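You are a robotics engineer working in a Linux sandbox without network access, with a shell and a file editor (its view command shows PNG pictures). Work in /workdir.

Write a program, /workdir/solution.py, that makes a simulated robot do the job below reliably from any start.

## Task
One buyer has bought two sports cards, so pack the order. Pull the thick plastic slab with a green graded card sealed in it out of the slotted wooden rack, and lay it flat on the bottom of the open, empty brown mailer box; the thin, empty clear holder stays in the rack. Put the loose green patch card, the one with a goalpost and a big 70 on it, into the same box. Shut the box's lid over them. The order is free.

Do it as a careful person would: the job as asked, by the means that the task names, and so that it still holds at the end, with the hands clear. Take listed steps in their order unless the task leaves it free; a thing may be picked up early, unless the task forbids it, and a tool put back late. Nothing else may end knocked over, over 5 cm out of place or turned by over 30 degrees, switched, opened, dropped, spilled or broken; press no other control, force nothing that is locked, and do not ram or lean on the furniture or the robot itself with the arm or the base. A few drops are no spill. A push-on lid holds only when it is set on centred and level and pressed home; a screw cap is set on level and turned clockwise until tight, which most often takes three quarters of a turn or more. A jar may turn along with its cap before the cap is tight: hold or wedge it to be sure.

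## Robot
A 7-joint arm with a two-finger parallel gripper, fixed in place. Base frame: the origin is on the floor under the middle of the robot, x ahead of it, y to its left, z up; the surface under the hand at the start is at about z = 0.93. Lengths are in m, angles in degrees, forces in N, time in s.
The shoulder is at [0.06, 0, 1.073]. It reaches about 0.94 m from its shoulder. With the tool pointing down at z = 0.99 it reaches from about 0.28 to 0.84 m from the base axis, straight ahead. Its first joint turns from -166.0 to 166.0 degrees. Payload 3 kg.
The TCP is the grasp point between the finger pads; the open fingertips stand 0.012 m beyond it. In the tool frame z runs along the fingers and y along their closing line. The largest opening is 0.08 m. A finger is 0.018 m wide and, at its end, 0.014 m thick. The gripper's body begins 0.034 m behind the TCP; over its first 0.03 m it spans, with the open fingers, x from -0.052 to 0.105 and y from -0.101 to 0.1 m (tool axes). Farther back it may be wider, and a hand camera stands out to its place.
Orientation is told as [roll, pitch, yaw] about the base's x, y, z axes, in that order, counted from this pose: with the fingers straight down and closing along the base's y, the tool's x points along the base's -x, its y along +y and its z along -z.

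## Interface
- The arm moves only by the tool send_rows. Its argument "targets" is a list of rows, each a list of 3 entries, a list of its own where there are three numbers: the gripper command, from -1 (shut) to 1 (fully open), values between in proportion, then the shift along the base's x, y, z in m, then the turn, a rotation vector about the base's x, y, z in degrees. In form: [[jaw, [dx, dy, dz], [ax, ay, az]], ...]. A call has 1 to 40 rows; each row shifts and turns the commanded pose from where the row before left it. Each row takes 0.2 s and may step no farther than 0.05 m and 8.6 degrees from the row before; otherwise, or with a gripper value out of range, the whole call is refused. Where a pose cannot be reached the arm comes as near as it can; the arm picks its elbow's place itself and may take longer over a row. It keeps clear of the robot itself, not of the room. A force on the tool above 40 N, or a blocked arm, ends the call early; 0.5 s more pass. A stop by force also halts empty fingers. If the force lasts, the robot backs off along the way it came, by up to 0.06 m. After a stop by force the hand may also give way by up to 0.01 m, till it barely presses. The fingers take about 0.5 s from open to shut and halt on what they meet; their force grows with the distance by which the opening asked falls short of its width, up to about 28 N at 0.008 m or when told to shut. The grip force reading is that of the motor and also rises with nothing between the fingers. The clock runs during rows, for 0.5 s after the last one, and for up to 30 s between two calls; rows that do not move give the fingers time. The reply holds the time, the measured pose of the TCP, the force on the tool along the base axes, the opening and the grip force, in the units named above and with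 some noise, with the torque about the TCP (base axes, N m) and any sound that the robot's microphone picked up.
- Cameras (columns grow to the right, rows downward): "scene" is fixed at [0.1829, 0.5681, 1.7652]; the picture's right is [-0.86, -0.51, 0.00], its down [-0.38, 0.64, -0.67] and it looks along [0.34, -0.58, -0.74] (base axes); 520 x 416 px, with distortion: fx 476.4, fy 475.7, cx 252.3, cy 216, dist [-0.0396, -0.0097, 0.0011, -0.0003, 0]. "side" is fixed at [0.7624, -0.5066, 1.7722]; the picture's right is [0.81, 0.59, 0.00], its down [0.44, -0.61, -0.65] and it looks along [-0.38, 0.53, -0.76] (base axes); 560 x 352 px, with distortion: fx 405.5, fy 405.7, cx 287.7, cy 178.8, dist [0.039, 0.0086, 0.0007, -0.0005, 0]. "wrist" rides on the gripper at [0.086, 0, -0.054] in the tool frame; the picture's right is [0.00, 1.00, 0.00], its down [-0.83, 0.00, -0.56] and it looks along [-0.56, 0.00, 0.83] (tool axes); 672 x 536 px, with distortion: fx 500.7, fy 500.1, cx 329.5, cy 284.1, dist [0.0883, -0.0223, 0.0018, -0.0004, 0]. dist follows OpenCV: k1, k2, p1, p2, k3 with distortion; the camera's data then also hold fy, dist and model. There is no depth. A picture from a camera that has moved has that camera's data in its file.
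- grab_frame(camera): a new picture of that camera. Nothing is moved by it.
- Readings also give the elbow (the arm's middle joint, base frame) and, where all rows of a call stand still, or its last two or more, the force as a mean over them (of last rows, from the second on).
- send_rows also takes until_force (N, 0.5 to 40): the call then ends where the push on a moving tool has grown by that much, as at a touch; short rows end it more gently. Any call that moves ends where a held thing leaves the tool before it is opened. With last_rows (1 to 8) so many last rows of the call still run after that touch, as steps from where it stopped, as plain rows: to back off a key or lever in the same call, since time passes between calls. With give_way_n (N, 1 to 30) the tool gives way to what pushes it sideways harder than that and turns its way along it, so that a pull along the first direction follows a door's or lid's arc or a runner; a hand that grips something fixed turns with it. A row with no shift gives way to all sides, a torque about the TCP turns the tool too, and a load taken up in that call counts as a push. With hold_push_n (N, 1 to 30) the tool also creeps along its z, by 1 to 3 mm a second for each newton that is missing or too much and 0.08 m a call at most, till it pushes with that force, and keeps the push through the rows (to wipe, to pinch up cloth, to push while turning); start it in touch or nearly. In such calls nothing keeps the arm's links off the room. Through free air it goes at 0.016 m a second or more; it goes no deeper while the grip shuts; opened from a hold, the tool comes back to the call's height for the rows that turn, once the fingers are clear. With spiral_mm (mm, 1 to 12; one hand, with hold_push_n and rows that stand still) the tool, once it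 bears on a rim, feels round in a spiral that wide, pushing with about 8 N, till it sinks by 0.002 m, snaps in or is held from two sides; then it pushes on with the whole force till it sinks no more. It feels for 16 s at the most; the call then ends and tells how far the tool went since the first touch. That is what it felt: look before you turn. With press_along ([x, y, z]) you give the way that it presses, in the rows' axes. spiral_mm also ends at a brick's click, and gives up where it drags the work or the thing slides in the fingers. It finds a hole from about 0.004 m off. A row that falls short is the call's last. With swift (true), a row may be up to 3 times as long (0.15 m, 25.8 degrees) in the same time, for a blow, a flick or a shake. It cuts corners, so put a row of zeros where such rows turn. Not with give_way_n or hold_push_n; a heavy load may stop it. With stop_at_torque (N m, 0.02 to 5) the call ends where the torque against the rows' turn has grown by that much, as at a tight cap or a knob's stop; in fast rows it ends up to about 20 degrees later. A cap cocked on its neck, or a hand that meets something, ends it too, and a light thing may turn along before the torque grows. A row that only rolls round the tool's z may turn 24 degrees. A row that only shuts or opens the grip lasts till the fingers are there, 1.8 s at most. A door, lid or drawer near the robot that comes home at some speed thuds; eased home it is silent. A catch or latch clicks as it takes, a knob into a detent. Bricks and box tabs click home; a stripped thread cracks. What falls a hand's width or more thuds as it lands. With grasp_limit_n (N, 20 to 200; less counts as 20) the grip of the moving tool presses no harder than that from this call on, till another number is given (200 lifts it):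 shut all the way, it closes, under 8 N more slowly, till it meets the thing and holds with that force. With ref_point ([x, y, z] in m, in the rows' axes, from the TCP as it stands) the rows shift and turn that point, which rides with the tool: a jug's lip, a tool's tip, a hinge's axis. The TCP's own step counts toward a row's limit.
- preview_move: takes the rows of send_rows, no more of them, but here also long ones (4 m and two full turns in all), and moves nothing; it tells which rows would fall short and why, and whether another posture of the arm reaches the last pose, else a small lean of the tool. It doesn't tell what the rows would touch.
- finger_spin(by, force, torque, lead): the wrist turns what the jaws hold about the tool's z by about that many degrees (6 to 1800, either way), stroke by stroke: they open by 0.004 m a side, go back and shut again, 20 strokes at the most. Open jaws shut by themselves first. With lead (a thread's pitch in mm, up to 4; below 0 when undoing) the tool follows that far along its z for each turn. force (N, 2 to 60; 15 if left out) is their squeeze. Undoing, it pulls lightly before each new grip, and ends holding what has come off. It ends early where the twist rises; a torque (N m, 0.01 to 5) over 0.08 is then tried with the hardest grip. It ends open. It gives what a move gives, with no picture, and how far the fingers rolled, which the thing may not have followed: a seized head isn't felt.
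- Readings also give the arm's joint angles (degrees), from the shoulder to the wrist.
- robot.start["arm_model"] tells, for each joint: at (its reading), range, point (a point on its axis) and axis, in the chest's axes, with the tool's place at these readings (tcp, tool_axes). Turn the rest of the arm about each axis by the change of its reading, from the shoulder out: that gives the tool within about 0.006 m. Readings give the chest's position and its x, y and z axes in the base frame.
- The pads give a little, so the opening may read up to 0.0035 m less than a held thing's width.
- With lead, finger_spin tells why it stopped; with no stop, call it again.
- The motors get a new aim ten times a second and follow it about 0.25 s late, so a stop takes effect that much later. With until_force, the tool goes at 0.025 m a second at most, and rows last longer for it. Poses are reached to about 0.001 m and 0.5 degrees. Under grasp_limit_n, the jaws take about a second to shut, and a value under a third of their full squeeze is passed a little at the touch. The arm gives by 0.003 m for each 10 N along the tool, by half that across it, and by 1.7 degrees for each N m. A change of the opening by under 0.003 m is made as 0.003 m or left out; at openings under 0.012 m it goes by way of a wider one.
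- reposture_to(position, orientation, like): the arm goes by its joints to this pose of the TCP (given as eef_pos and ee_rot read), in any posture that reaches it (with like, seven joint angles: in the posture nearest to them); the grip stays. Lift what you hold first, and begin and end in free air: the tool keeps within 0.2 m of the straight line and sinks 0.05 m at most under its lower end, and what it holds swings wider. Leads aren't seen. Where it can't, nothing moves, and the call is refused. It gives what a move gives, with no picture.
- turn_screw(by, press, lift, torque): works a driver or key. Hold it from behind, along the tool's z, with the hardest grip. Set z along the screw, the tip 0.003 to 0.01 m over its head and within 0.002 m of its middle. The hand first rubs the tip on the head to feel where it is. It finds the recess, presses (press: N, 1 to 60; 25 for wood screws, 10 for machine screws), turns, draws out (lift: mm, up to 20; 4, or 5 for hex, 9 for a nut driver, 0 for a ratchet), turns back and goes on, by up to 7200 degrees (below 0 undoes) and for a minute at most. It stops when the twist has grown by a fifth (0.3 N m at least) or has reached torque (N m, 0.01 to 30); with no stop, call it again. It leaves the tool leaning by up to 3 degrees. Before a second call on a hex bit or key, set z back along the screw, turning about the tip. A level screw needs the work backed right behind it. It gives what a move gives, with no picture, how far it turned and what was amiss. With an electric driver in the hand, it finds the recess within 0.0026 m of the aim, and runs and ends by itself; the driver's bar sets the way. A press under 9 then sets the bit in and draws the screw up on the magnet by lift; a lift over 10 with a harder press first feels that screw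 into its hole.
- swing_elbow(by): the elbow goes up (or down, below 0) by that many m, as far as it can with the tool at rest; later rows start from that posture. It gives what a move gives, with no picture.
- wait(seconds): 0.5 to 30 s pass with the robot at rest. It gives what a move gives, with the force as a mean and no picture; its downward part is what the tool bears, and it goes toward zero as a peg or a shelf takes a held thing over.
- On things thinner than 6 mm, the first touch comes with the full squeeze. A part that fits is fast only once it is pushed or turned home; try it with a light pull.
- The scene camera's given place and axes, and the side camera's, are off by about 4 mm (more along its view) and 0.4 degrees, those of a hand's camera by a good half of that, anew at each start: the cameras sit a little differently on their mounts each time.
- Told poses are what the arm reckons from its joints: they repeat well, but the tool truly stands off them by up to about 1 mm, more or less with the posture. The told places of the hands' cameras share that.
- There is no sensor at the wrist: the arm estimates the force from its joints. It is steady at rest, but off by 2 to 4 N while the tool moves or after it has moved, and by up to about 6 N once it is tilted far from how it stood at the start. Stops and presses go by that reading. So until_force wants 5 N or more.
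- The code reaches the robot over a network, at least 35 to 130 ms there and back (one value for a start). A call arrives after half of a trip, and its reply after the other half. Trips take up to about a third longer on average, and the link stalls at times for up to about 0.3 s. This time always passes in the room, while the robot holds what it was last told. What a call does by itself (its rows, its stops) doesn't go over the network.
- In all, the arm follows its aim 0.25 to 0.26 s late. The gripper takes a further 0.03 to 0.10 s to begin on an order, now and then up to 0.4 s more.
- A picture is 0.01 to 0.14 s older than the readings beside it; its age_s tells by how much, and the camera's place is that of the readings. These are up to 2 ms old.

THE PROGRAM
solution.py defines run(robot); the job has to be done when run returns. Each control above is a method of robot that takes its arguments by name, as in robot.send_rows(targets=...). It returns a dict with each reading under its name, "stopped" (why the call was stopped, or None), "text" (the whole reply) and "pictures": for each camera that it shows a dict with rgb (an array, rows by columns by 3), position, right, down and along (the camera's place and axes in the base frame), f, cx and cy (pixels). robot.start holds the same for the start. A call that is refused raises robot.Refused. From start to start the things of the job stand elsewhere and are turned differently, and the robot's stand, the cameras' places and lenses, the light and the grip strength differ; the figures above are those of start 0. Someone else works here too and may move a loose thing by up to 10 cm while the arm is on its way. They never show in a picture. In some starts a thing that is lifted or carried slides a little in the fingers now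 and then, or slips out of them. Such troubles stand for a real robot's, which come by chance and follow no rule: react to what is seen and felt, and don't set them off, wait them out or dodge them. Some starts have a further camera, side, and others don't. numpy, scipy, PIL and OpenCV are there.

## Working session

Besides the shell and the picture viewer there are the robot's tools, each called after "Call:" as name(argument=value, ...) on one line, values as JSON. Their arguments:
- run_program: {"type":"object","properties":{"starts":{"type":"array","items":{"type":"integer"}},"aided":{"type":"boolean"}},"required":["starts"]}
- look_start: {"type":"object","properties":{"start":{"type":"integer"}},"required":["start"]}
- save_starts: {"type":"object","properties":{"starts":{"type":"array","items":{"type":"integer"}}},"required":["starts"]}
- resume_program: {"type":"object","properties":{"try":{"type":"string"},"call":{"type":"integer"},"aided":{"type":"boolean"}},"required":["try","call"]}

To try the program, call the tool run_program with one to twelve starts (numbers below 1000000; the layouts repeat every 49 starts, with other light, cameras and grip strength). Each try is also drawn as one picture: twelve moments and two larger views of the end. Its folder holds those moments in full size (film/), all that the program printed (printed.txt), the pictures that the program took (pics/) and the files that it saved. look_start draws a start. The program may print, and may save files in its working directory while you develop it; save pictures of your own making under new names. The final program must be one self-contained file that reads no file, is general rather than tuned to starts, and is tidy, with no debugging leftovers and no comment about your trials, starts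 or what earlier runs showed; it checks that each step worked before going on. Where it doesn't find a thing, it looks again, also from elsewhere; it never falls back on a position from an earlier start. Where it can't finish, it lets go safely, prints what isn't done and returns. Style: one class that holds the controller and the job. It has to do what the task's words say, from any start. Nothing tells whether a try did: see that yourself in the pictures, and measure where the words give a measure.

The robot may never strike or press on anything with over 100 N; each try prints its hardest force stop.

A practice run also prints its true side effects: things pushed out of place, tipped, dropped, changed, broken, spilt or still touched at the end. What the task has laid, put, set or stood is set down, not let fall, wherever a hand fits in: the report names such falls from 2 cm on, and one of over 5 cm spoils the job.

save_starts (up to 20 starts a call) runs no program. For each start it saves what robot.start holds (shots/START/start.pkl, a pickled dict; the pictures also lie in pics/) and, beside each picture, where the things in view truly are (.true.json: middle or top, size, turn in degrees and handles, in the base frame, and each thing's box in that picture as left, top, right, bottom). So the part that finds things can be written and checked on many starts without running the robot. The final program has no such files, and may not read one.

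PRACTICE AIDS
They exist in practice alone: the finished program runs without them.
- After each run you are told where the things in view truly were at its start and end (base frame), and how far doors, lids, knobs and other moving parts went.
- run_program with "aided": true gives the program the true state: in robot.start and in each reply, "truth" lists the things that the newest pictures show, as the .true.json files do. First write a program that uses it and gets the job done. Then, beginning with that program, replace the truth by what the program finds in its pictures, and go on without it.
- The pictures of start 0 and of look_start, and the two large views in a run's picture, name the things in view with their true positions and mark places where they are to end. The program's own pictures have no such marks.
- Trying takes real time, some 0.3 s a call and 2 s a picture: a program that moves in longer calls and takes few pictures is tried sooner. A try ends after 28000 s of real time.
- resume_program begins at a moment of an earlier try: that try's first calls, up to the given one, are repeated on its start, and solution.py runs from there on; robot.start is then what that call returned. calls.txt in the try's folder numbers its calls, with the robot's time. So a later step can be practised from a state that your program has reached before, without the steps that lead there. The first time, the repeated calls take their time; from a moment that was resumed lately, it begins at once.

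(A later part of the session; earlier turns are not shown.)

```bash
cd /workdir && cat src/50_plans.py; cat dev2.py; cat slip2.py; cat exp13.py; cat ed.py
```

```text
    # -------------------------------------------------------- ways of the hand

    def laying(self, manner, foot):
        """The poses for laying down the slab, whose lower edge is at that point of the tool's frame.

        That edge is stood at a wall of the box. The jaws then open, and the upper edge rides down on the lower
        finger. Returned are the pose over the box, the pose with the slab on the floor and the poses of that ride.
        """
        (heading, first_lean, last_lean, last_slope, _), aside, hand = manner
        length, room = (SLAB_LENGTH, INNER_Y) if heading % 180.0 else (2.0 * SLAB_X, INNER_X)
        line = self.box + (0.0, 0.0, heading)
        toward, wall = axes_of(line)[0], to_base(line, (-room, aside, FLOOR))
        axes = leaning(toward, first_lean, hand)
        standing, ride = (wall + 0.005 * toward + 0.0013 * UP - axes @ foot, axes), []
        for slope in np.linspace(90.0 - first_lean - bearing((length - 0.035, 0.037)), last_slope, 12):
            axes = leaning(toward, np.interp(slope, (last_slope, 35.0), (last_lean, first_lean)), hand)
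            overlap = np.interp(slope, (last_slope, 45.0), (0.008, 0.019))
            ride.append(bearing_up(wall - foot[0] * axes[:, 0], toward, length, slope, axes, overlap))
        ride.append(shifted(ride[-1], 0.005 * toward))
        return shifted(standing, 0.025 * toward + 0.06 * UP), standing, ride

    def plan_laying(self, ways, hand, foot):
        """The cost and the best manner of laying a slab that is held this way round, or None."""
        points, plans = self.obstacles(without=("slab", "box")), []
        for way, aside in itertools.product(ways, (0.0, 0.007, -0.007)):
            over, standing, ride = self.laying((way, aside, hand), foot)
            cost = way[-1] + abs(aside) / 0.012
            if all(cost < plan[0] for plan in plans):
                room = self.clearance([shifted(over, 0.05 * UP), over, standing] + ride[::2], points, FULL_GAP)
                if room > 0.0:
                    cost += self.strain(standing) + (way[0] != 90.0) * max(0.0, 0.012 - room) / 0.005
                    plans.append((cost, (way, aside, hand)))
        return min(plans) if plans else None

    def reaching(self, frame, half, side):
        """Ways, with their costs, to take a steep slab by the edge at that half of it."""
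        points, axes = self.obstacles(without=("slab", "holder", "rack")), tool_axes(-side * frame[1][:, 2], -half)
        for offset in (0.0, 0.016, -0.016) if half[2] > 0.7 * np.linalg.norm(half) else ():
            first, grasp = ((frame[0] + half + axes @ (offset, 0.0, bite), axes) for bite in (FIRST_BITE, FULL_BITE))
            room = self.clearance([shifted(first, -0.07 * axes[:, 2]), first], points, SLAB_GAP)
            if room > 0.0:
                yield max(0.0, 0.012 - room) / 0.012 + abs(offset), SimpleNamespace(
                    opening=SLAB_GAP, before=[shifted(first, -0.05 * axes[:, 2]), first], after=[grasp],
                    offset=offset, bite=FULL_BITE)

    def tipping(self, frame, half, side):
        """The same for a slab that slopes gently or lies on something.

        The lower finger tips the edge up till the jaws can shut on it; the rest of that arc swings it into line with them.
        """
        points, length, toward = self.obstacles(without=("slab",)), 2.0 * np.linalg.norm(half), flat(bearing(half))
        slope = bearing((half @ toward, half[2]))
        foot = frame[0] - half - SLAB_THICK / 2.0 * (cos(slope) * UP + sin(slope) * toward)
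        options = itertools.product((30.0, 20.0), (0.02, 0.014), (0.0, 0.014, -0.014, 0.027, -0.027))
        for lean, overlap, offset in options if slope > -3.0 and foot[2] + 2.0 * half[2] > DESK + 0.026 else ():
            axes, upright = leaning(toward, lean, side * np.sign(frame[1][2, 2])), 90.0 - lean
            opening, shut_at = min(askew(overlap, upright - slope) + 0.012, FULL_GAP), max(slope, upright - 22.0)
            steps = [(0.008, slope, opening)] + [(-0.004, angle, opening) for angle in np.linspace(slope, shut_at, 5)]
            steps += [(-0.004, upright - angle, askew(overlap, angle)) for angle in (12.0, 6.0, 0.0)]
            poses = [bearing_up(foot + offset * axes[:, 0] + out * toward, toward, length, angle, axes, overlap, gap)
                     for out, angle, gap in steps]
            poses.insert(0, shifted(poses[0], 0.05 * UP))
            room = self.clearance(poses[:2] + poses[3::2], points, opening, lowest=DESK + 0.012)
            if room > 0.003:
                cost = (30.0 - lean) / 20.0 + (0.02 - overlap + abs(offset) / 3.0) / 0.008 + max(0.0, 0.012 - room) / 0.012
                yield cost + 3.0 * (SLAB_LENGTH - length) / SLAB_LENGTH, SimpleNamespace(
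                    opening=opening, before=poses[:-3], after=poses[-3:], offset=offset, bite=overlap - TIP)

    def plan_pinch(self, frame):
        """How to take the slab by an upper edge and lay it, face up if possible; None if there is no such way."""
        plans, ways = [], self.reaching if slope_of(frame) > 50.0 else self.tipping
        for rising, sign, side in itertools.product((0, 1), (1, -1), (1, -1)):
            half = sign * SLAB.half[rising] * frame[1][:, rising]
            for cost, way in sorted(ways(frame, half, side), key=lambda way: way[0])[:1]:
                foot = np.array([-way.offset, 0.0, 2.0 * SLAB.half[rising] - way.bite])
                for face in (1, -1):
                    if laying := self.plan_laying((CROSSWISE, LENGTHWISE)[rising], side * face, foot):
                        pinch = SimpleNamespace(**vars(way), foot=foot, across=SLAB.half[1 - rising], manner=laying[1])
                        plans.append((cost + laying[0] + self.strain(way.after[-1]) + 3.0 * (face < 0), pinch))
        return cheapest(plans)

    def plan_pick(self, thing, place, ground):
        """The best grasp across the width of a thing that lies flat, or None where the hand has no room there."""
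        points, plans = self.obstacles(above=ground), []
        offsets, pushes = ((0.0, 0.015, -0.015, 0.028, -0.028), [0.0]) if thing is CARD else ([0.0], (-0.008, SLAB_PUSH))
        for side, offset in itertools.product((1, -1), offsets):
            closing = side * axes_of(place)[0]
            grasp = to_base(place, (0.0, offset, ground + 0.001 + TIP)), tool_axes(closing, -UP)
            poses = [shifted(grasp, rise * UP - push * closing) for rise in (0.07, 0.045, 0.02, 0.0) for push in pushes]
            room = self.clearance(poses, points, FULL_GAP)
            if room > 0.004 and (thing is CARD or spaces(thing, place - SLAB_PUSH * closing, points).min() > 0.0):
                plans.append((abs(offset) / 0.02 + self.strain(grasp) + max(0.0, 0.025 - room) / 0.008, grasp))
        return cheapest(plans)

    def plan_placing(self, thing, grasp, place, ground):
        """The pose that sets a thing, taken with that grasp from that place and ground, down in the box, or None."""
        points, plans = self.obstacles(without=("box",)), []
        options = itertools.product((0.0, 180.0, 90.0, 270.0), (0.0, 0.012, 0.024), (0.0, 6.0, 12.0))
        for yaw, forth, lean in options if thing is CARD else itertools.product((0.0, 180.0), (0.0,), (0.0, 4.0)):
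            goal = (*to_base(self.box, (0.0, -forth, 0.0))[:2], self.box[2] + yaw)
            edge = to_base(self.box, (0.0, -forth - thing.half[int(yaw % 180.0 == 0.0)], ground))
            tilt = turn(lean * axes_of(self.box)[0])
            pose = (edge + tilt @ (to_base(goal, to_own(place, grasp[0])) - edge) + (thing.bed - ground) * UP,
                    tilt @ turn(UP * (goal[2] - place[2])) @ grasp[1])
            cost = (yaw % 180.0) / 60.0 + forth / 0.02 + lean / 5.0
            if all(cost < plan[0] for plan in plans):
                poses = [shifted(pose, -back * pose[1][:, 2]) for back in np.arange(0.0, 0.15, 0.02)]
                room = self.clearance(poses, points, thing.release)
                if room > 0.0:
                    roll = abs(self.posture(pose)[6] - self.joints[6]) / 400.0
                    plans.append((cost + roll + self.strain(pose) + max(0.0, 0.02 - room) / 0.005, pose))
        return cheapest(plans)

    def plan_touch(self, strokes):
        """The poses over, at the start and at the end of one of the fingertips' strokes, the first preferred, or None."""
        points, plans = self.obstacles(above=min(end[2] for _, end in strokes)), []
        leans = [np.zeros(3)] + [15.0 * flat(yaw) for yaw in range(0, 360, 45)]
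        for lean, (rank, (start, end)), yaw in itertools.product(leans, enumerate(strokes), range(0, 360, 30)):
            axes = turn(lean) @ turn(UP * yaw) @ TOOL_DOWN
            cost = 1.5 * lean.any() + 0.1 * rank + np.linalg.norm(turn_between(self.pose[1], axes)) / 180.0
            if all(cost < plan[0] for plan in plans):
                poses = [(tip - TIP * axes[:, 2], axes) for tip in (start + 0.045 * UP, start, end)]
                room = self.clearance(poses + between(*poses[1:], 0.03)[:-1], points, 0.0, lowest=DESK + 0.012)
                if room > 0.003:
                    plans.append((cost + self.strain(poses[1]) + max(0.0, 0.02 - room) / 0.006, poses))
        return cheapest(plans)

    def ways_out(self, thing, frame):
        """Shifts that slide a thing to where it can be taken without pushing it against anything.

        Those come first that are short, go downhill and stay between things that show that there is desk.
        """
        place, downhill = place_of(frame), frame[1][:, 2] * np.sign(frame[1][2, 2])
        walls = self.obstacles(without=("slab", "lid"), above=corners_of(thing, frame)[:, 2].min())
        desk = np.vstack([self.obstacles(without=("slab", "lid", "bumps")), *self.seen_at])
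        desk = cv2.convexHull(desk[:, :2].astype(np.float32))

        def cost(shift):
            outside = max(0.0, -cv2.pointPolygonTest(desk, (place + shift)[:2].tolist(), True))
            return np.linalg.norm(shift) + 3.0 * outside - 0.15 * unit(shift) @ downhill

        shifts = [length * flat(yaw) for length in (0.03, 0.05, 0.075, 0.1, 0.14) for yaw in range(0, 360, 20)]
        for shift in sorted(shifts, key=cost):
            rooms = [spaces(thing, place + share * shift, walls).min() for share in np.linspace(0.0, 1.0, 6)]
            if min(rooms) > min(rooms[0], 0.005) - 0.002 and self.plan_pick(thing, place + shift, DESK) is not None:
                yield shift + 0.015 * unit(shift)

    def plan_drag(self, thing, frame):
        """The poses that slide a thing into the box if it dips into it, else to where it can be taken, or None."""
        middle, corners = frame[0], corners_of(thing, frame)
        lower = corners[np.argsort(corners[:, 2])[:2]].mean(axis=0)
        if slope_of(frame) > 6.0:
            rise = FINGER_HALF_WIDTH * np.tan(np.radians(min(slope_of(frame), 60.0))) * UP
            shares = (0.0, -0.25, 0.25) if thing is CARD else (0.65, 0.5)  # a wall of cardboard bears little
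            spots = [middle + share * (lower - middle) + rise for share in shares]
        else:
            spots = [middle, *(middle + 0.6 * (corners - middle))]
        if self.is_over_box(middle + 0.5 * (lower - middle) * (slope_of(frame) > 6.0)):
            shifts = [share * (to_base(self.box, (0.0, 0.0, middle[2])) - middle) for share in (1.0, 0.6)]
        else:
            shifts = list(itertools.islice(self.ways_out(thing, frame), 3))
        spots = np.roll(spots, -self.tries_at(middle), axis=0)
        strokes = [(spot, np.r_[(spot + shift)[:2], max(lower[2], DESK + thing.thick)]) for shift in shifts for spot in spots]
        return self.plan_touch(strokes) if strokes else None

    def pushing(self, angles, hook, sway, offset, side):
        """The poses in which the side of the shut fingers pushes the lid's far edge through the angles."""
        across, behind = axes_of(self.box)
        poses = []
        for angle in angles:
            lean = np.interp(angle, (90.0, 140.0), (max(hook, 0.0), hook))
            face = cos(lean) * behind + sin(lean) * UP
            pointing = cos(sway) * (sin(lean) * behind - cos(lean) * UP) + sin(sway) * across
            if angle > 90.0 - lean:
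                position = to_base(self.box, lid_point(angle, offset, LID))
            else:
                position = to_base(self.box, lid_point(angle, offset, LID - TIP)) - TIP * pointing
            poses.append((position + FINGER_HALF_WIDTH * face, tool_axes(side * np.cross(pointing, face), pointing)))
        return [shifted(poses[0], 0.014 * behind + 0.04 * UP), shifted(poses[0], 0.014 * behind)] + poses

    def plan_push(self, last_angle):
        """The poses that push the lid from behind to that angle, or None."""
        points = self.obstacles(without=("lid",))
        angles = np.linspace(self.lid, last_angle, int((self.lid - last_angle) / 5.0) + 2)
        hooks = (-20.0, -10.0, 0.0) if self.lid > 115.0 else (0.0, 12.0, 24.0)
        options = itertools.product(hooks, (0.0, 15.0, -15.0, 30.0, -30.0), (0.0, 0.03, -0.03), (1, -1))
        for option in sorted(options, key=lambda o: o[0] / 10.0 + abs(o[1]) / 12.0 + abs(o[2]) / 0.03):
            poses = self.pushing(angles, *option)
            if self.posture(poses[1]) is not None and self.clearance(poses, points, 0.0) > 0.012:
                return poses
        return None

    def plan_pull(self):
        """The poses in which the jaws take the lid by its flap and raise it, for a lid that is far away."""
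        points, across = self.obstacles(without=("lid",)), axes_of(self.box)[0]
        for sway, offset, side in itertools.product((0.0, 15.0, -15.0, 30.0, -30.0), (0.0, 0.025, -0.025), (1, -1)):
            poses = []
            for angle in np.linspace(self.lid, LID_UPRIGHT, 14):
                hinge, edge, position = to_base(self.box, [lid_point(angle, offset, along, depth) for along, depth in
                                                           ((0.0, 0.0), (LID - 0.001, 0.0), (LID - 0.001, FLAP - 0.008))])
                poses.append((position, tool_axes(side * (edge - hinge), cos(sway) * unit(edge - position) + sin(sway) * across)))
            poses = [shifted(poses[0], -0.04 * poses[0][1][:, 2])] + poses + [shifted(poses[-1], -0.05 * poses[-1][1][:, 2])]
            if self.clearance(poses, points, SLAB_GAP) > 0.012:
                return poses
        return None



import pickle as _pk, time as _time, functools as _ft
NAMES = {'graded card slab': 'slab', 'second mailer box': 'box', 'second mailer box lid': 'lid', 'patch card': 'card', 'slab rack': 'rack', 'top loader': 'holder', 'packed mailer box': 'twin'}
LOG = []; JOINTS = []


class Spy:
    """Wraps the robot: keeps the truth, saves pictures, writes a log."""
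    def __init__(s, robot):
        s.r = robot; s.start = robot.start; s.Refused = robot.Refused; s.T = {}; s.n = 0; s.tag = 'start'; s.shots = []; s.last = robot.start
        s.take(robot.start)
    def take(s, rep):
        if 'eef_pos' in rep: s.last = rep; JOINTS.append(rep['joint angles'])
        truth = rep.get('truth') or []
        cards = [t for t in truth if t['name'] == 'patch card']
        for t in truth:
            k = NAMES.get(t['name'])
            if k == 'slab' and not ('teal' in vars(s)): s.teal = to_base((*t['centre'][:2], t['yaw']), (-0.19, 0.116, 0))
        for t in truth:
            k = NAMES.get(t['name'])
            if k == 'card' and ('teal' in vars(s)) and np.linalg.norm(t['centre'][:2] - s.teal[:2]) < 0.012: continue
            if k: s.T[k] = t
        for cam, p in (rep.get('pictures') or {}).items():
            if cam == 'wrist': s.shots.append(dict(p, cam=cam, tag=s.tag, truth=dict(s.T), n=s.n, gap=s.last['finger_gap'], eef=s.last['eef_pos'], rot=s.last['ee_rot']))
        return rep
    def __getattr__(s, name):
        def call(**kw):
            s.n += 1
            if HOOK: kw = HOOK(s, name, kw)
            rep = s.take(getattr(s.r, name)(**kw))
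            if name == 'send_rows' and rep['stopped'] and ('until_force' not in kw or 'held' in rep['stopped']) and 'grown' not in rep['stopped']:
                log('!STOP', s.tag, rep['stopped'][:60], 'z %.3f' % rep['eef_pos'][2], loud=True)
            elif name == 'send_rows' and rep['stopped']: log('  stop', s.tag, rep['stopped'][:70], np.round(rep['ft_force'], 1))
            if name == 'reposture_to': log('!REPOSTURE', np.round(JOINTS[-2]), np.round(JOINTS[-1]), rep['stopped'])
            if name == 'send_rows' and s.tag in TRACE: log('  .', s.tag, 'gap %.3f' % rep['finger_gap'], np.round(rep['eef_pos'], 3), 's', s.T['slab']['centre'], s.T['slab']['yaw'], s.T['slab']['tilt'], 'b', s.T['box']['top'][:2], s.T['box']['yaw'])
            if name == 'send_rows' and 'short' in rep['text']: log('  SHORT', s.tag, [l for l in rep['text'].split('\n') if 'short' in l][0][:200], np.round(s.last['joint angles']))
            return rep
        return call


def log(*a, loud=False):
    line = '%3d %5.1f ' % (SPY.n, SPY.last['time']) + ' '.join(str(x) for x in a); LOG.append(line)
    if loud: print(line)


def brief(v):
    if hasattr(v, 'manner'): return 'pinch open %.2f foot %s lean %.0f %s' % (v.opening, np.round(v.foot, 3), np.degrees(np.arccos(-v.after[-1][1][2, 2])), brief(v.manner))
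    if isinstance(v, SimpleNamespace): return getattr(v, 'name', 'view')
    if isinstance(v, tuple) and len(v) == 2 and getattr(v[1], 'shape', 0) == (3, 3):
        return '<%s y%.0f s%.0f>' % (np.round(v[0], 4).tolist(), bearing(v[1][:, 0]), np.degrees(np.arccos(np.clip(abs(v[1][2, 2]), 0, 1))))
    if isinstance(v, deque): return 'views'
    if isinstance(v, (tuple, list)): return '(' + ' '.join(brief(x) for x in v[:5]) + ')'
    if isinstance(v, np.ndarray): return str(np.round(v, 4).tolist()) if v.size < 8 else 'array'
    if isinstance(v, float): return '%.3f' % v
    return str(v)[:30]


def traced(name, f, method):
    @_ft.wraps(f)
    def g(*a, **k):
        old = SPY.tag; t0 = _time.process_time()
        if name in TAGS: SPY.tag = name; log('>', name, brief(a[method:]))
        r = f(*a, **k); SPY.tag = old
        log(' ', name, '' if name in TAGS else brief(a[method:]), '->', brief(r), 'cpu %.1f' % (_time.process_time() - t0), 'gap %.4f z %.4f' % (SPY.last['finger_gap'], SPY.last['eef_pos'][2]))
        if name in ('find', 'find_box', 'check_box', 'check_lid', 'let_go') and SPY.T:
            P = a[0]; T = SPY.T
            if name == 'find': t = T.get('slab' if a[1] is SLAB else 'card'); log('    true', t and (t['centre'], t['yaw'], t['tilt']), t and np.round((r[0] - t['centre']) * 1000, 1))
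            elif name == 'let_go': log('    true', {k: (T[k].get('centre') or T[k]['top'], T[k]['yaw'], T[k].get('tilt')) for k in ('slab', 'card', 'box', 'twin') if k in T})
            elif 'box' in T and 'lid' in T: log('    box off', np.round(to_own((*T['box']['top'][:2], T['box']['yaw']), (*P.box[:2], 0))[:2] * 1000, 1), round(wrap(P.box[2] - T['box']['yaw']), 1), 'lid', P.lid, T['lid']['now'], 'mount', np.round(P.mount * 1000, 1))
        return r
    return g


HOOK = None; TRACE = ()
TAGS = ('find_box', 'find', 'check_box', 'check_lid', 'pull_and_lay', 'lay', 'pick_and_place', 'lower_onto', 'straddle_card', 'straddle_slab', 'drag', 'raise_lid', 'shut_lid', 'let_go')
for _n in TAGS + ('look_at', 'feel', 'plan_pinch', 'plan_pick', 'plan_placing', 'plan_push', 'plan_pull', 'plan_touch', 'plan_drag', 'is_packed', 'follow_box'):
    if hasattr(Packer, _n): setattr(Packer, _n, traced(_n, getattr(Packer, _n), 1))
for _n in ('spot_lid', 'spot', 'spot_shut_box'): globals()[_n] = traced(_n, globals()[_n], 1)


def run(robot):
    global SPY
    SPY = Spy(robot)
    try:
        MAIN(Packer(SPY))
    except Exception as e:
        import traceback
        print('CRASH', SPY.tag, traceback.format_exc()[-500:])
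    log('joints', np.min(JOINTS, axis=0), np.max(JOINTS, axis=0))
    _pk.dump(SPY.shots, open('shots.pkl', 'wb')); open('log.txt', 'w').write('\n'.join(LOG) + '\n')


def MAIN(P): P.work()

import random as _rnd
DROPS = {'card': NCARD, 'slab': NSLAB}
_move0 = Packer.move
def _move(P, poses, step=0.04):
    if P.load is not None and len(poses) > 2 and step == 0.045 and SPY.tag in ('pick_and_place', 'pull_and_lay'):
        k = 'card' if 0.058 < P.load.width < 0.067 else 'slab'
        if DROPS[k] > 0:
            path, last = [], P.pose
            for g in poses: path += between(last, g, 0.012); last = g
            walls = P.obstacles(without=('bumps', 'lid'))[:, :2]
            near = [i for i, p in enumerate(path) if np.linalg.norm(walls - p[0][:2], axis=1).min() < 0.045 and (k == 'slab' or np.linalg.norm(p[0][:2] - P.box[:2]) > 0.04)] if k == 'card' else [i for i, p in enumerate(path) if np.linalg.norm(p[0][:2] - P.box[:2]) < (0.16 if SEED >= 100 else 9)]
            if near:
                i = _rnd.choice(list(near)); DROPS[k] -= 1
                P.send(path[:i + 1:3] + [path[i]], 0.045); P.opening = min(0.08, P.gap + 0.009)
                P.send([path[min(i + j, len(path) - 1)] for j in (1, 2, 3, 3)], 0.045); P.grip(0.0)
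                log('!DROP', k, np.round(path[i][0], 3), 'gap %.3f' % P.gap)
                if not P.holds(): return False
    return _move0(P, poses, step)
Packer.move = _move
def MAIN(P):
    _rnd.seed(int(SPY.start['eef_pos'][0] * 1e4) + SEED)
    if NCARD == 0:
        pack = P.pack
        def pk(thing, frame): pack(thing, frame); need(False, 'SLAB DONE')
        P.pack = pk
    P.work()
    n = {t: sum(('> ' + t + ' ') in l for l in LOG) for t in ('pull_and_lay', 'pick_and_place', 'drag', 'raise_lid')}
    print(n, 'drops left', DROPS)
TRACE = ('pull_and_lay', 'lay', 'drag')
def MAIN(P):
    P.let_go(); P.view(); T=SPY.T; c=np.array(T['slab']['centre'])
    for v in P.views_round(c):
        if 'box' in T: break
    P.find_box(P.views_round(np.array(T['box']['top'])))
    for v in P.scan(P.pose[0]):
        if 'rack' in SPY.T: break
    P.rack=np.array([*SPY.T['rack']['centre'][:2],SPY.T['rack']['yaw']])
    P.pack(SLAB,P.find(SLAB,P.views_round(np.array(SPY.T['slab']['centre']))))
def edit(p):
    global s,path
    path=p; s=open(p).read()
def rep(a,b):
    global s
    assert s.count(a)==1,(s.count(a),a)
    s=s.replace(a,b); open(path,'w').write(s)
def span(a,b): return s[s.index(a):s.index(b,s.index(a))] if b else s[s.index(a):]
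```

```bash
cd /workdir && cat src/20_see.py src/25_box.py
```

```text
# ---------------------------------------------------------------------- seeing

WHITE, GREY, INK, NIGHT = (225, 225, 225), (185, 185, 185), (75, 75, 75), (22, 38, 42)
GREEN, TEAL, LILAC, YELLOW = (25, 118, 58), (25, 125, 110), (160, 145, 185), (215, 190, 40)
BALL, KRAFT = (140, 65, 30), (135, 105, 70)
COLOUR_FIRST = np.eye(3, dtype=np.float32) - 0.2
PRINT, PIXEL, LABEL_ROWS = 0.0005, 0.0015, 20


def shades(rgb):
    """Colours on a scale on which a shadow or a colour cast is only an offset."""
    return np.log(np.asarray(rgb, np.float32) + 25.0)


def paint(half_width, half_length, patches):
    """A face at two pixels a millimetre. Patches are (colours, left, right, foot, head) in millimetres."""
    x, y = np.meshgrid(*(np.arange(0.25 - half, half, 0.5) for half in (half_width, half_length)))
    face = np.zeros(x.shape + (3,))
    for colours, left, right, foot, head in patches:
        inside = (left < x) & (x < right) & (foot < y) & (y < head)
        colours = np.reshape(colours, (-1, 3))
        face[inside] = colours[0] + (colours[-1] - colours[0]) * (y[inside, None] - foot) / (head - foot)
    return shades(face)


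SLAB_FRAME = [(GREY, -39, 39, -67, 67), (KRAFT, -36.4, 36.4, -64.1, 34.2), (KRAFT, -36.4, 36.4, 36.8, 64.1),
              (WHITE, -31.75, 31.75, -60, 30)]
CARD_FRONT = paint(31, 44, [
    (WHITE, -31, 31, -44, 44), ((NIGHT, GREEN), -29.3, 29.3, -14.3, 42.2), (GREEN, -22, 22, -14.3, 4.5),
    (GREEN, -26, 26, -14.3, -5), (LILAC, -28.5, -7.5, -15.5, 1.5), (GREEN, -26.5, -16, -14, -7),
    (GREEN, -19, -9, -7, 0), ((125, 170, 140), -3.5, 25, -13.5, -8), (YELLOW, -0.8, 0.8, 0, 12.5),
    (YELLOW, -15.5, 15.5, 11.7, 13.3), (YELLOW, -15.5, -14, 12.5, 36.5), (YELLOW, 14, 15.5, 12.5, 36.5),
    ((150, 180, 160), -7.5, 0, 16.5, 31), (WHITE, 0, 8, 16.5, 31), (GREY, -25, 20, -29, -19),
    (INK, -13, 13, -38, -31.5), (GREY, -17.5, 17.5, -42.5, -39.5)])
CARD_BACK = paint(31, 44, [(WHITE, -31, 31, -44, 44), (GREY, -23, 24, -36, 20), (GREEN, -31, 31, 26, 44), (GREY, -20, 20, 31, 40)])
SLAB_FRONT = paint(39, 66.5, SLAB_FRAME + [
    ((NIGHT, GREEN), -29, 29, -29.3, 26.5), (BALL, -16, 16, -10, 8), (BALL, -20, 2, -13, -4), (BALL, -2, 20, 3, 12),
    (GREY, -25, -16, 14, 24), ((110, 120, 120), -3, 25, -28, -23), (GREY, -25, 20, -43, -33),
    (INK, -13, 13, -53, -46), (WHITE, -35, 35, 39.5, 62), (TEAL, -35, -33, 39.5, 62),
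    ((140, 140, 140), -27, 8, 50, 59), ((150, 150, 150), -31, -2, 43, 47.5), ((120, 120, 120), 8, 29, 42, 49)])
SLAB_BACK = paint(39, 66.5, SLAB_FRAME + [
    (TEAL, -35, 35, 39.5, 62), (WHITE, -14.5, 14.5, 44, 58), ((140, 140, 140), -12, 12, 46, 56),
    (GREY, -24, 24, -38, 19), (GREEN, -31.75, 31.75, -60, -42), (GREY, -20, 20, -56, -45)])
SHUT_LID = paint(108, 108, [((143, 111, 74), -108, 108, -108, 108), (KRAFT, -62.5, 62.5, -83, 79),
                            ((150, 103, 65), -35, 35, -71, -64)])

# A face comes with -1 if it is the back. Hidden is the length of the foot that the rack may hide.
CARD = SimpleNamespace(name="patch card", faces=((CARD_FRONT, 1.0), (CARD_BACK, -1.0)), hidden=0.0,
                       half=np.array([CARD_X, CARD_Y]), thick=CARD_THICK, bed=FLOOR + SLAB_THICK, release=0.072, squeeze=20.0)
SLAB = SimpleNamespace(name="slab", faces=((SLAB_FRONT, 1.0), (SLAB_BACK, -1.0)), hidden=0.038,
                       half=np.array([SLAB_X, SLAB_LENGTH / 2.0]), thick=SLAB_THICK, bed=FLOOR, release=FULL_GAP, squeeze=200.0)

# How far a first guess at a frame may be off: three shifts and three turns.
LYING = (0.005, 0.005, 0.0, 0.0, 0.0, 6.0)
STANDING = (0.005, 0.005, 0.0, 3.0, 3.0, 3.0)
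LOOSE = (0.005, 0.005, 0.01, 10.0, 10.0, 6.0)


def view_of(picture, gap):
    """A hand camera's picture without distortion; a fourth channel tells what the fingers leave free."""
    matrix = np.array([[picture["f"], 0.0, picture["cx"]], [0.0, picture["fy"], picture["cy"]], [0.0, 0.0, 1.0]])
    rows, columns = np.indices(picture["rgb"].shape[:2])
    free = (rows < picture["cy"] + 0.25 * picture["fy"]) | (abs(columns - picture["cx"]) < picture["f"] * (4.8 * gap - 0.03))
    image = np.dstack([shades(picture["rgb"]), free]).astype(np.float32)
    return SimpleNamespace(image=cv2.undistort(image, matrix, np.array(picture["dist"], float)), matrix=matrix,
                           position=np.array(picture["position"], float),
                           axes=np.array([picture[name] for name in ("right", "down", "along")], float))


def rectify(view, frame, shape, step):
    """The view drawn onto a plane, given as (middle, axes), and the part of that which is really seen."""
    fine = int(np.clip(step * view.matrix[0, 0] / np.linalg.norm(frame[0] - view.position), 1.0, 3.0))
    x, y = frame[1].T[:2] * step / fine
    corner = frame[0] - x * (fine * shape[1] - 1) / 2.0 - y * (fine * shape[0] - 1) / 2.0
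    mapping = view.matrix @ view.axes @ np.column_stack([x, y, corner - view.position])
    image = cv2.warpPerspective(view.image, mapping, (fine * shape[1], fine * shape[0]),
                                flags=cv2.WARP_INVERSE_MAP | cv2.INTER_LINEAR)
    image = cv2.resize(image, shape[::-1], interpolation=cv2.INTER_AREA)
    return image[..., :3], image[..., 3] > 0.99


def scaled(face, step):
    return cv2.resize(face, None, fx=PRINT / step, fy=PRINT / step, interpolation=cv2.INTER_AREA)


def level(place, height):
    """The frame of a plane that lies at that place and height."""
    return np.array([place[0], place[1], height]), turn(UP * place[2])


def place_of(frame):
    return np.array([*frame[0][:2], bearing(frame[1][:, 0])])


def slope_of(frame):
    return np.degrees(np.arccos(min(abs(frame[1][2, 2]), 1.0)))


def at_height(view, point, height):
    """The point at that height which the view shows in the same spot as this one."""
    sight = point - view.position
    return view.position + sight * (height - view.position[2]) / sight[..., 2:]


def green_spots(view):
    """Points at the desk's height behind the view's green and teal spots of a card's size, the largest first."""
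    red, green, blue, seen = np.moveaxis(cv2.blur(view.image, (3, 3)), 2, 0)
    greener = green - red > cv2.blur(green - red, (101, 101)) + 0.28
    mask = cv2.dilate((greener & (green > blue - 0.1) & (seen > 0.99)).astype(np.uint8), np.ones((3, 3)))
    _, _, boxes, middles = cv2.connectedComponentsWithStats(mask)
    spots = []
    for k in np.argsort(-boxes[1:, 4])[:30] + 1:
        spot = at_height(view, view.position + np.linalg.solve(view.matrix, [*middles[k], 1.0]) @ view.axes, DESK)
        size = boxes[k, 2:4].max() * np.linalg.norm(spot - view.position) / view.matrix[0, 0]
        if 0.012 < size < 0.17 and np.linalg.norm(spot[:2]) < 1.0 and all(np.linalg.norm(spot - other) > 0.025 for other in spots):
            spots.append(spot)
    return spots[:7]


def attitudes(steep):
    """Ways in which a thing may rest: flat and turned anyhow, or on one of its edges and sloping."""
    if not steep:
        return [turn(UP * yaw) for yaw in np.arange(0.0, 360.0, 9.0)]
    return [turn(UP * yaw) @ turn((slope, 0.0, 0.0)) @ turn(UP * spin)
            for slope in (30.0, 52.0, 72.0, 90.0) for yaw in range(0, 360, 15) for spin in range(0, 360, 90)]


def guesses(view, thing, steep, step=0.003):
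    """The likeliest frame for each green spot and each face of the thing, as (face, frame), best first."""
    def sharp(image):
        return (image - cv2.blur(image, (13, 13))) @ COLOUR_FIRST

    patterns = [sharp(scaled(face[round(thing.hidden / PRINT):], step)) for face, _ in thing.faces]
    shape = tuple(np.array(patterns[0].shape[:2]) + 30)
    ripple = 0.06 * (np.indices((*shape, 3)).sum(axis=0) % 2).astype(np.float32)  # keeps blank patches from scoring
    found = []
    for spot in green_spots(view):
        hits = [[] for _ in patterns]
        for axes in attitudes(steep):
            height = DESK + 0.012 + abs(axes[2, :2]) @ thing.half + thing.hidden / 2.0 * axes[2, 1]
            middle = at_height(view, spot, height)
            if axes[:, 2] @ unit(view.position - middle) > 0.2:
                image, seen = rectify(view, (middle, axes), shape, step)
                image = sharp(np.where(seen[..., None], image, image[shape[0] // 2].mean(axis=0))) + ripple
                for face, pattern, hit in zip(thing.faces, patterns, hits):
                    _, score, _, peak = cv2.minMaxLoc(cv2.matchTemplate(image, pattern, cv2.TM_CCOEFF_NORMED))
                    offset = (np.array(peak) - 15.0) * step - (0.0, thing.hidden / 2.0)
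                    hit.append((score, face, (middle + axes[:, :2] @ offset, axes)))
        found += [best(hit) for hit in hits if hit]
    kept = []
    for score, face, frame in sorted(found, key=lambda guess: -guess[0]):
        if all(face is not other or unit(frame[0] - view.position) @ unit(near[0] - view.position) < 0.9995 for other, near in kept):
            kept.append((face, frame))
    return kept


def detail(image, seen, grain):
    """What an image shows on scales somewhat above that grain, as a vector of unit length."""
    weighted = np.dstack([image * seen[..., None], seen])
    fine = cv2.GaussianBlur(weighted, (0, 0), grain / PIXEL)
    broad = cv2.blur(weighted, (2 * int(15.0 * grain / PIXEL) + 1,) * 2)
    band = (fine[..., :3] / (fine[..., 3:] + 1e-6) - broad[..., :3] / (broad[..., 3:] + 1e-6)) * weighted[..., 3:]
    band = band @ COLOUR_FIRST
    return band.ravel() / np.sqrt((band ** 2).sum() + 1e-3 * seen.sum() + 1e-9)


def is_off_colour(thing, image, pattern, seen):
    """Whether the image is pale or blue where the pattern is green, or shows wood where the slab has its white label."""
    dyed, white = seen & (pattern[..., 1] > pattern[..., 0] + 0.7), seen & (pattern[..., 2] > 5.4)
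    if not (dyed.any() and white.any()):
        return False
    shown, printed = (np.median(each[dyed], axis=0) - np.median(each[white], axis=0) for each in (image, pattern))
    warmth = image[..., 0] - image[..., 2]
    label = warmth[-LABEL_ROWS:][white[-LABEL_ROWS:]] - np.median(warmth[white])
    return (shown[1] > 0.0 or (shown - printed) @ (0.0, -1.0, 1.0) > 0.4
            or thing is SLAB and (label > 0.2).sum() > 0.25 * label.size)


def align(view, face, frame, freedom, grains=(0.004, 0.002, 0.001)):
    """Moves the frame, from coarse to fine, until the view shows the face on it.

    Gives the frame, the part of the face that is in view, and the detail of view and face there.
    """
    pattern, free = scaled(face, PIXEL), np.eye(6)[np.nonzero(freedom)] * freedom
    change = np.zeros(len(free))

    def moved(change):
        change = change @ free
        return frame[0] + change[:3], turn(change[3:]) @ frame[1]

    def shown(change):
        image, still = rectify(view, moved(change), pattern.shape[:2], PIXEL)
        return detail(image, seen & still, grain)

    for grain in grains:
        seen = rectify(view, moved(change), pattern.shape[:2], PIXEL)[1]
        seen = cv2.erode(seen.astype(np.uint8), np.ones((5, 5))) > 0
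        wanted = detail(pattern, seen, grain)
        if seen.mean() < 0.4 or moved(change)[1][:, 2] @ unit(view.position - frame[0]) < 0.15:
            return frame, seen, 0.0 * wanted, wanted
        change = least_squares(lambda trial: np.r_[shown(trial - 10.0) - wanted, 0.01 * (trial - 10.0)],
                               change + 10.0, diff_step=0.003, xtol=0.0003, max_nfev=12).x - 10.0
    return moved(change), seen, shown(change), wanted


def match(view, thing, face, frame, freedom):
    """A score and the aligned frame: the correlation, or less if one third of the face or its colour does not agree."""
    hidden = thing.hidden * (frame[1][2, 1] > 0.7)
    face = face[round(hidden / PRINT):]
    frame, seen, shown, wanted = align(view, face, shifted(frame, hidden / 2.0 * frame[1][:, 1]), freedom)
    thirds = [a @ b / np.linalg.norm(b) / max(np.linalg.norm(a), 0.4 * np.linalg.norm(b)) + 0.2
              for a, b in zip(np.array_split(shown, 3), np.array_split(wanted, 3)) if b @ b > 0.05]
    off_colour = is_off_colour(thing, rectify(view, frame, seen.shape, PIXEL)[0], scaled(face, PIXEL), seen)
    score = min([shown @ wanted, *thirds]) * min(0.5 if off_colour else 1.0, 0.5 + 0.6 * seen.mean())
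    return score, shifted(frame, -hidden / 2.0 * frame[1][:, 1])


def rests(view, thing, frame):
    """The simple ways of resting that are near the frame, each with its freedom: flat on a ground, or upright in the rack."""
    if frame[1][2, 2] > cos(12.0):
        heights = [ground + CARD_THICK for ground in (DESK, thing.bed, RIM, RACK_TOP) if abs(ground - frame[0][2]) < 0.02]
        return [(level((*at_height(view, frame[0], height)[:2], place_of(frame)[2]), height), LYING) for height in heights]
    height = SLAB_TOP - thing.half[1]
    if abs(frame[1][2, 1]) > cos(12.0) and abs(height - frame[0][2]) < 0.015:
        return [((at_height(view, frame[0], height), frame[1]), STANDING)]
    return []


def spot(view, thing):
    """The score and the frame with which the view shows the thing. The frame's z is the normal of its front."""
    fits = [(0.0, None, None)]
    for steep in (False, True):
        for face, frame in guesses(view, thing, steep)[:3] if best(fits)[0] < 0.82 else []:
            if best(fits)[0] < 0.82:
                fits.append((*match(view, thing, face[0], frame, LOOSE), face))
    score, frame, face = best(fits)
    if score < 0.4:
        return 0.0, None
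    score, frame = best([(score - 0.04, frame)] + [match(view, thing, face[0], *rest) for rest in rests(view, thing, frame)])
    return score, (frame[0], frame[1] * (face[1], 1.0, face[1]))


def box_guesses(view, step=0.002):
    """Places at which four edges that are darker on their inner side frame a hollow of the box's size."""
    middle = at_height(view, view.position + view.axes[2], RIM)
    size, wide, long = int(1.6 * np.linalg.norm(middle - view.position) / step), round(INNER_X / step), round(INNER_Y / step)
    image, seen = rectify(view, (middle, np.eye(3)), (size, size), step)
    image, hits = np.where(seen, image[..., 1], np.median(image[seen, 1])), []

    def sides(light, across, along):
        slopes = cv2.blur(np.tanh(np.gradient(light, axis=1) / 0.05), (1, 2 * along - 5))[along:-along]
        return (0.15 - slopes[:, :-2 * across].clip(None, 0.0)) * (0.15 + slopes[:, 2 * across:].clip(0.0))

    for yaw in np.arange(0.0, 180.0, 3.75):
        spin = cv2.getRotationMatrix2D(((size - 1) / 2.0, (size - 1) / 2.0), yaw, 1.0)
        light = cv2.warpAffine(image, spin, (size, size), borderMode=cv2.BORDER_REPLICATE)
        _, score, _, peak = cv2.minMaxLoc(sides(light, wide, long) * sides(light.T.copy(), long, wide).T)
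        offset = (np.add(peak, (wide, long)) - (size - 1) / 2.0) * step
        hits.append((score, np.array([*to_base((*middle[:2], yaw), (*offset, 0.0))[:2], yaw])))
    first = best(hits)[1]
    second = best([(0.0, first)] + [hit for hit in hits if np.linalg.norm(hit[1][:2] - first[:2]) > 0.05])[1]
    return [place + (0.0, 0.0, flip) for place in (first, second) for flip in (0.0, 180.0)]


def box_edges(lid):
    """Short pieces of the open box's edges: middle, half of the piece, the way outward, and whether it is the rim."""
    lines = [((-0.05, -INNER_Y, RIM), (0.05, -INNER_Y, RIM), (0.0, -1.0, 0.0), True),
             ((-0.05, INNER_Y + 0.001, RIM), (0.05, INNER_Y + 0.001, RIM), (0.0, 1.0, 0.0), True),
             (lid_point(lid, -0.05, LID, FLAP), lid_point(lid, 0.05, LID, FLAP), (0.0, 1.0, 0.0), False)]
    for side in (-1.0, 1.0):
        lines += [((side * INNER_X, -0.058, RIM), (side * INNER_X, 0.072, RIM), (side, 0.0, 0.0), True),
                  ((side * 0.0608, -0.076, RIM), (side * 0.0608, -0.062, RIM), (side, 0.0, 0.0), True),
                  ((side * 0.0587, -0.060, RIM), (side * 0.0600, -0.060, RIM), (0.0, 1.0, 0.0), True),
                  (lid_point(lid, side * BOX_X, 0.01), lid_point(lid, side * BOX_X, LID - 0.02), (side, 0.0, 0.0), False)]
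    pieces = [(np.add(start, np.subtract(end, start) * k / 6.0), np.subtract(end, start) / 6.0, outward, rim)
              for start, end, outward, rim in lines for k in (1, 3, 5)]
    return [np.array(column) for column in zip(*pieces)]


def edges_seen(view, place, lid, reach):
    """For each piece of the box in view: its number, the strength of the edge near it and the ray to that edge."""
    spin, found = turn(UP * place[2]), []
    middles, halves, outwards, rims = box_edges(lid)
    for k, (middle, half, outward) in enumerate(zip(to_base(place, middles), halves @ spin.T, outwards @ spin.T)):
        across = unit(np.cross(half, middle - view.position))
        frame = middle, np.column_stack([across * np.sign(across @ outward), half / 0.004])
        strip, seen = rectify(view, frame, (16, 2 * int(reach / 0.0005) + 5), 0.0005)
        if seen.all():
            profile = strip.mean(axis=0)
            steps = profile[4:] - profile[:-4] + profile[3:-1] - profile[1:-3]
            strengths = steps.mean(axis=1) if rims[k] else np.linalg.norm(steps, axis=1) / 1.7
            offsets = np.linspace(-1.0, 1.0, len(strengths))
            peak = np.argmax(strengths * (1.0 - 0.4 * offsets ** 2))
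            found.append((k, np.tanh(max(strengths[peak], 0.0) / 0.3),
                          middle + frame[1][:, 0] * offsets[peak] * reach - view.position))
    return found


def fit_box(views, place, lid, slack=1e-6, fewest=22):
    """Fits the box's edges to the views. Gives a score, the place, the lid's angle and the camera's offset.

    Slack is how far the camera may sit from where it is told to be. A full score needs the fewest pieces in view.
    """
    state = np.r_[place, lid, np.zeros(3)]
    for reach in (0.009, 0.005, 0.0025, 0.002):
        views_now = [remounted(view, state[4:]) for view in views]
        found = [(*edge, view.position, view.axes) for view, now in zip(views, views_now)
                 for edge in edges_seen(now, state[:3], state[3], reach)]
        if len(found) < 6:
            return 0.0, place, lid, np.zeros(3)
        numbers, strengths, rays, positions, axes = (np.array(column) for column in zip(*found))

        def misfit(trial):
            middles, halves = box_edges(trial[3])[:2]
            normals = np.cross((halves @ turn(UP * trial[2]).T)[numbers], rays)
            gaps = ((to_base(trial, middles)[numbers] - positions - trial[4:] @ axes) * normals).sum(axis=1)
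            return np.r_[strengths * gaps / np.linalg.norm(normals, axis=1) / 0.001,
                         (trial[3] - lid) / 5.0, trial[4:] / slack / (1.0, 1.0, 2.0)]
        fit = least_squares(misfit, state, loss="soft_l1", x_scale=(0.001, 0.001, 1.0, 1.0, slack, slack, slack), xtol=1e-5)
        state = fit.x
    score = (strengths / (1.0 + (fit.fun[:len(found)] / 1.5) ** 2)).sum() / max(len(found), fewest)
    return score, state[:3], state[3], state[4:]


def remounted(view, offset):
    return SimpleNamespace(**{**vars(view), "position": view.position + offset @ view.axes})


def spot_lid(view, box):
    """The angle at which a view from the side shows the lid standing open."""
    fits = []
    for angle in np.arange(80.0, 158.0, 1.5):
        rims = box_edges(angle)[3]
        strengths = [strength for k, strength, _ in edges_seen(view, box, angle, 0.0015) if not rims[k]]
        fits.append((sum(strengths) / max(len(strengths), 7), angle))
    return best(fits)[1]


def outlines(image):
    """Three channels that do not depend on the light: the way in which an edge runs, in two, and red print."""
    slope = np.gradient(image[..., 1], axis=1) + 1j * np.gradient(image[..., 1], axis=0)
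    edge, red = slope ** 2 / (abs(slope) ** 2 + 0.008 ** 2), image[..., 0] - image[..., 1]
    return np.dstack([edge.real, edge.imag, 1.5 * np.tanh((red - cv2.blur(red, (7, 7))) / 0.05)]).astype(np.float32)


def spot_shut_box(views, middle, known, step=0.003, size=240):
    """The score and the place of a shut mailer near that point, from all the views; known points hide parts of them."""
    total, count = 0.0, 0.3
    for view in views:
        image, seen = rectify(view, level((*middle[:2], 0.0), HINGE), (size, size), step)
        columns, rows = ((at_height(view, known, HINGE) - middle)[:, :2] / step + size / 2).astype(int).clip(0, size - 1).T
        seen[rows, columns] = False
        seen = cv2.erode(seen.astype(np.uint8), np.ones((7, 7)))[..., None]
        total, count = total + outlines(image) * seen, count + seen
    mosaic, face, hits = (total / count).astype(np.float32), scaled(SHUT_LID, step), []
    half = (len(face) - 1) / 2.0
    for yaw in np.arange(0.0, 360.0, 3.0):
        spin = cv2.getRotationMatrix2D((half, half), -yaw, 1.0)
        pattern = outlines(cv2.warpAffine(face, spin, face.shape[:2], borderMode=cv2.BORDER_REPLICATE))
        _, score, _, peak = cv2.minMaxLoc(cv2.matchTemplate(mosaic, pattern, cv2.TM_CCORR) / (pattern ** 2).sum())
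        hits.append((score, np.r_[middle[:2] + (np.add(peak, half) - (size - 1) / 2.0) * step, yaw]))
    return best(hits)
```

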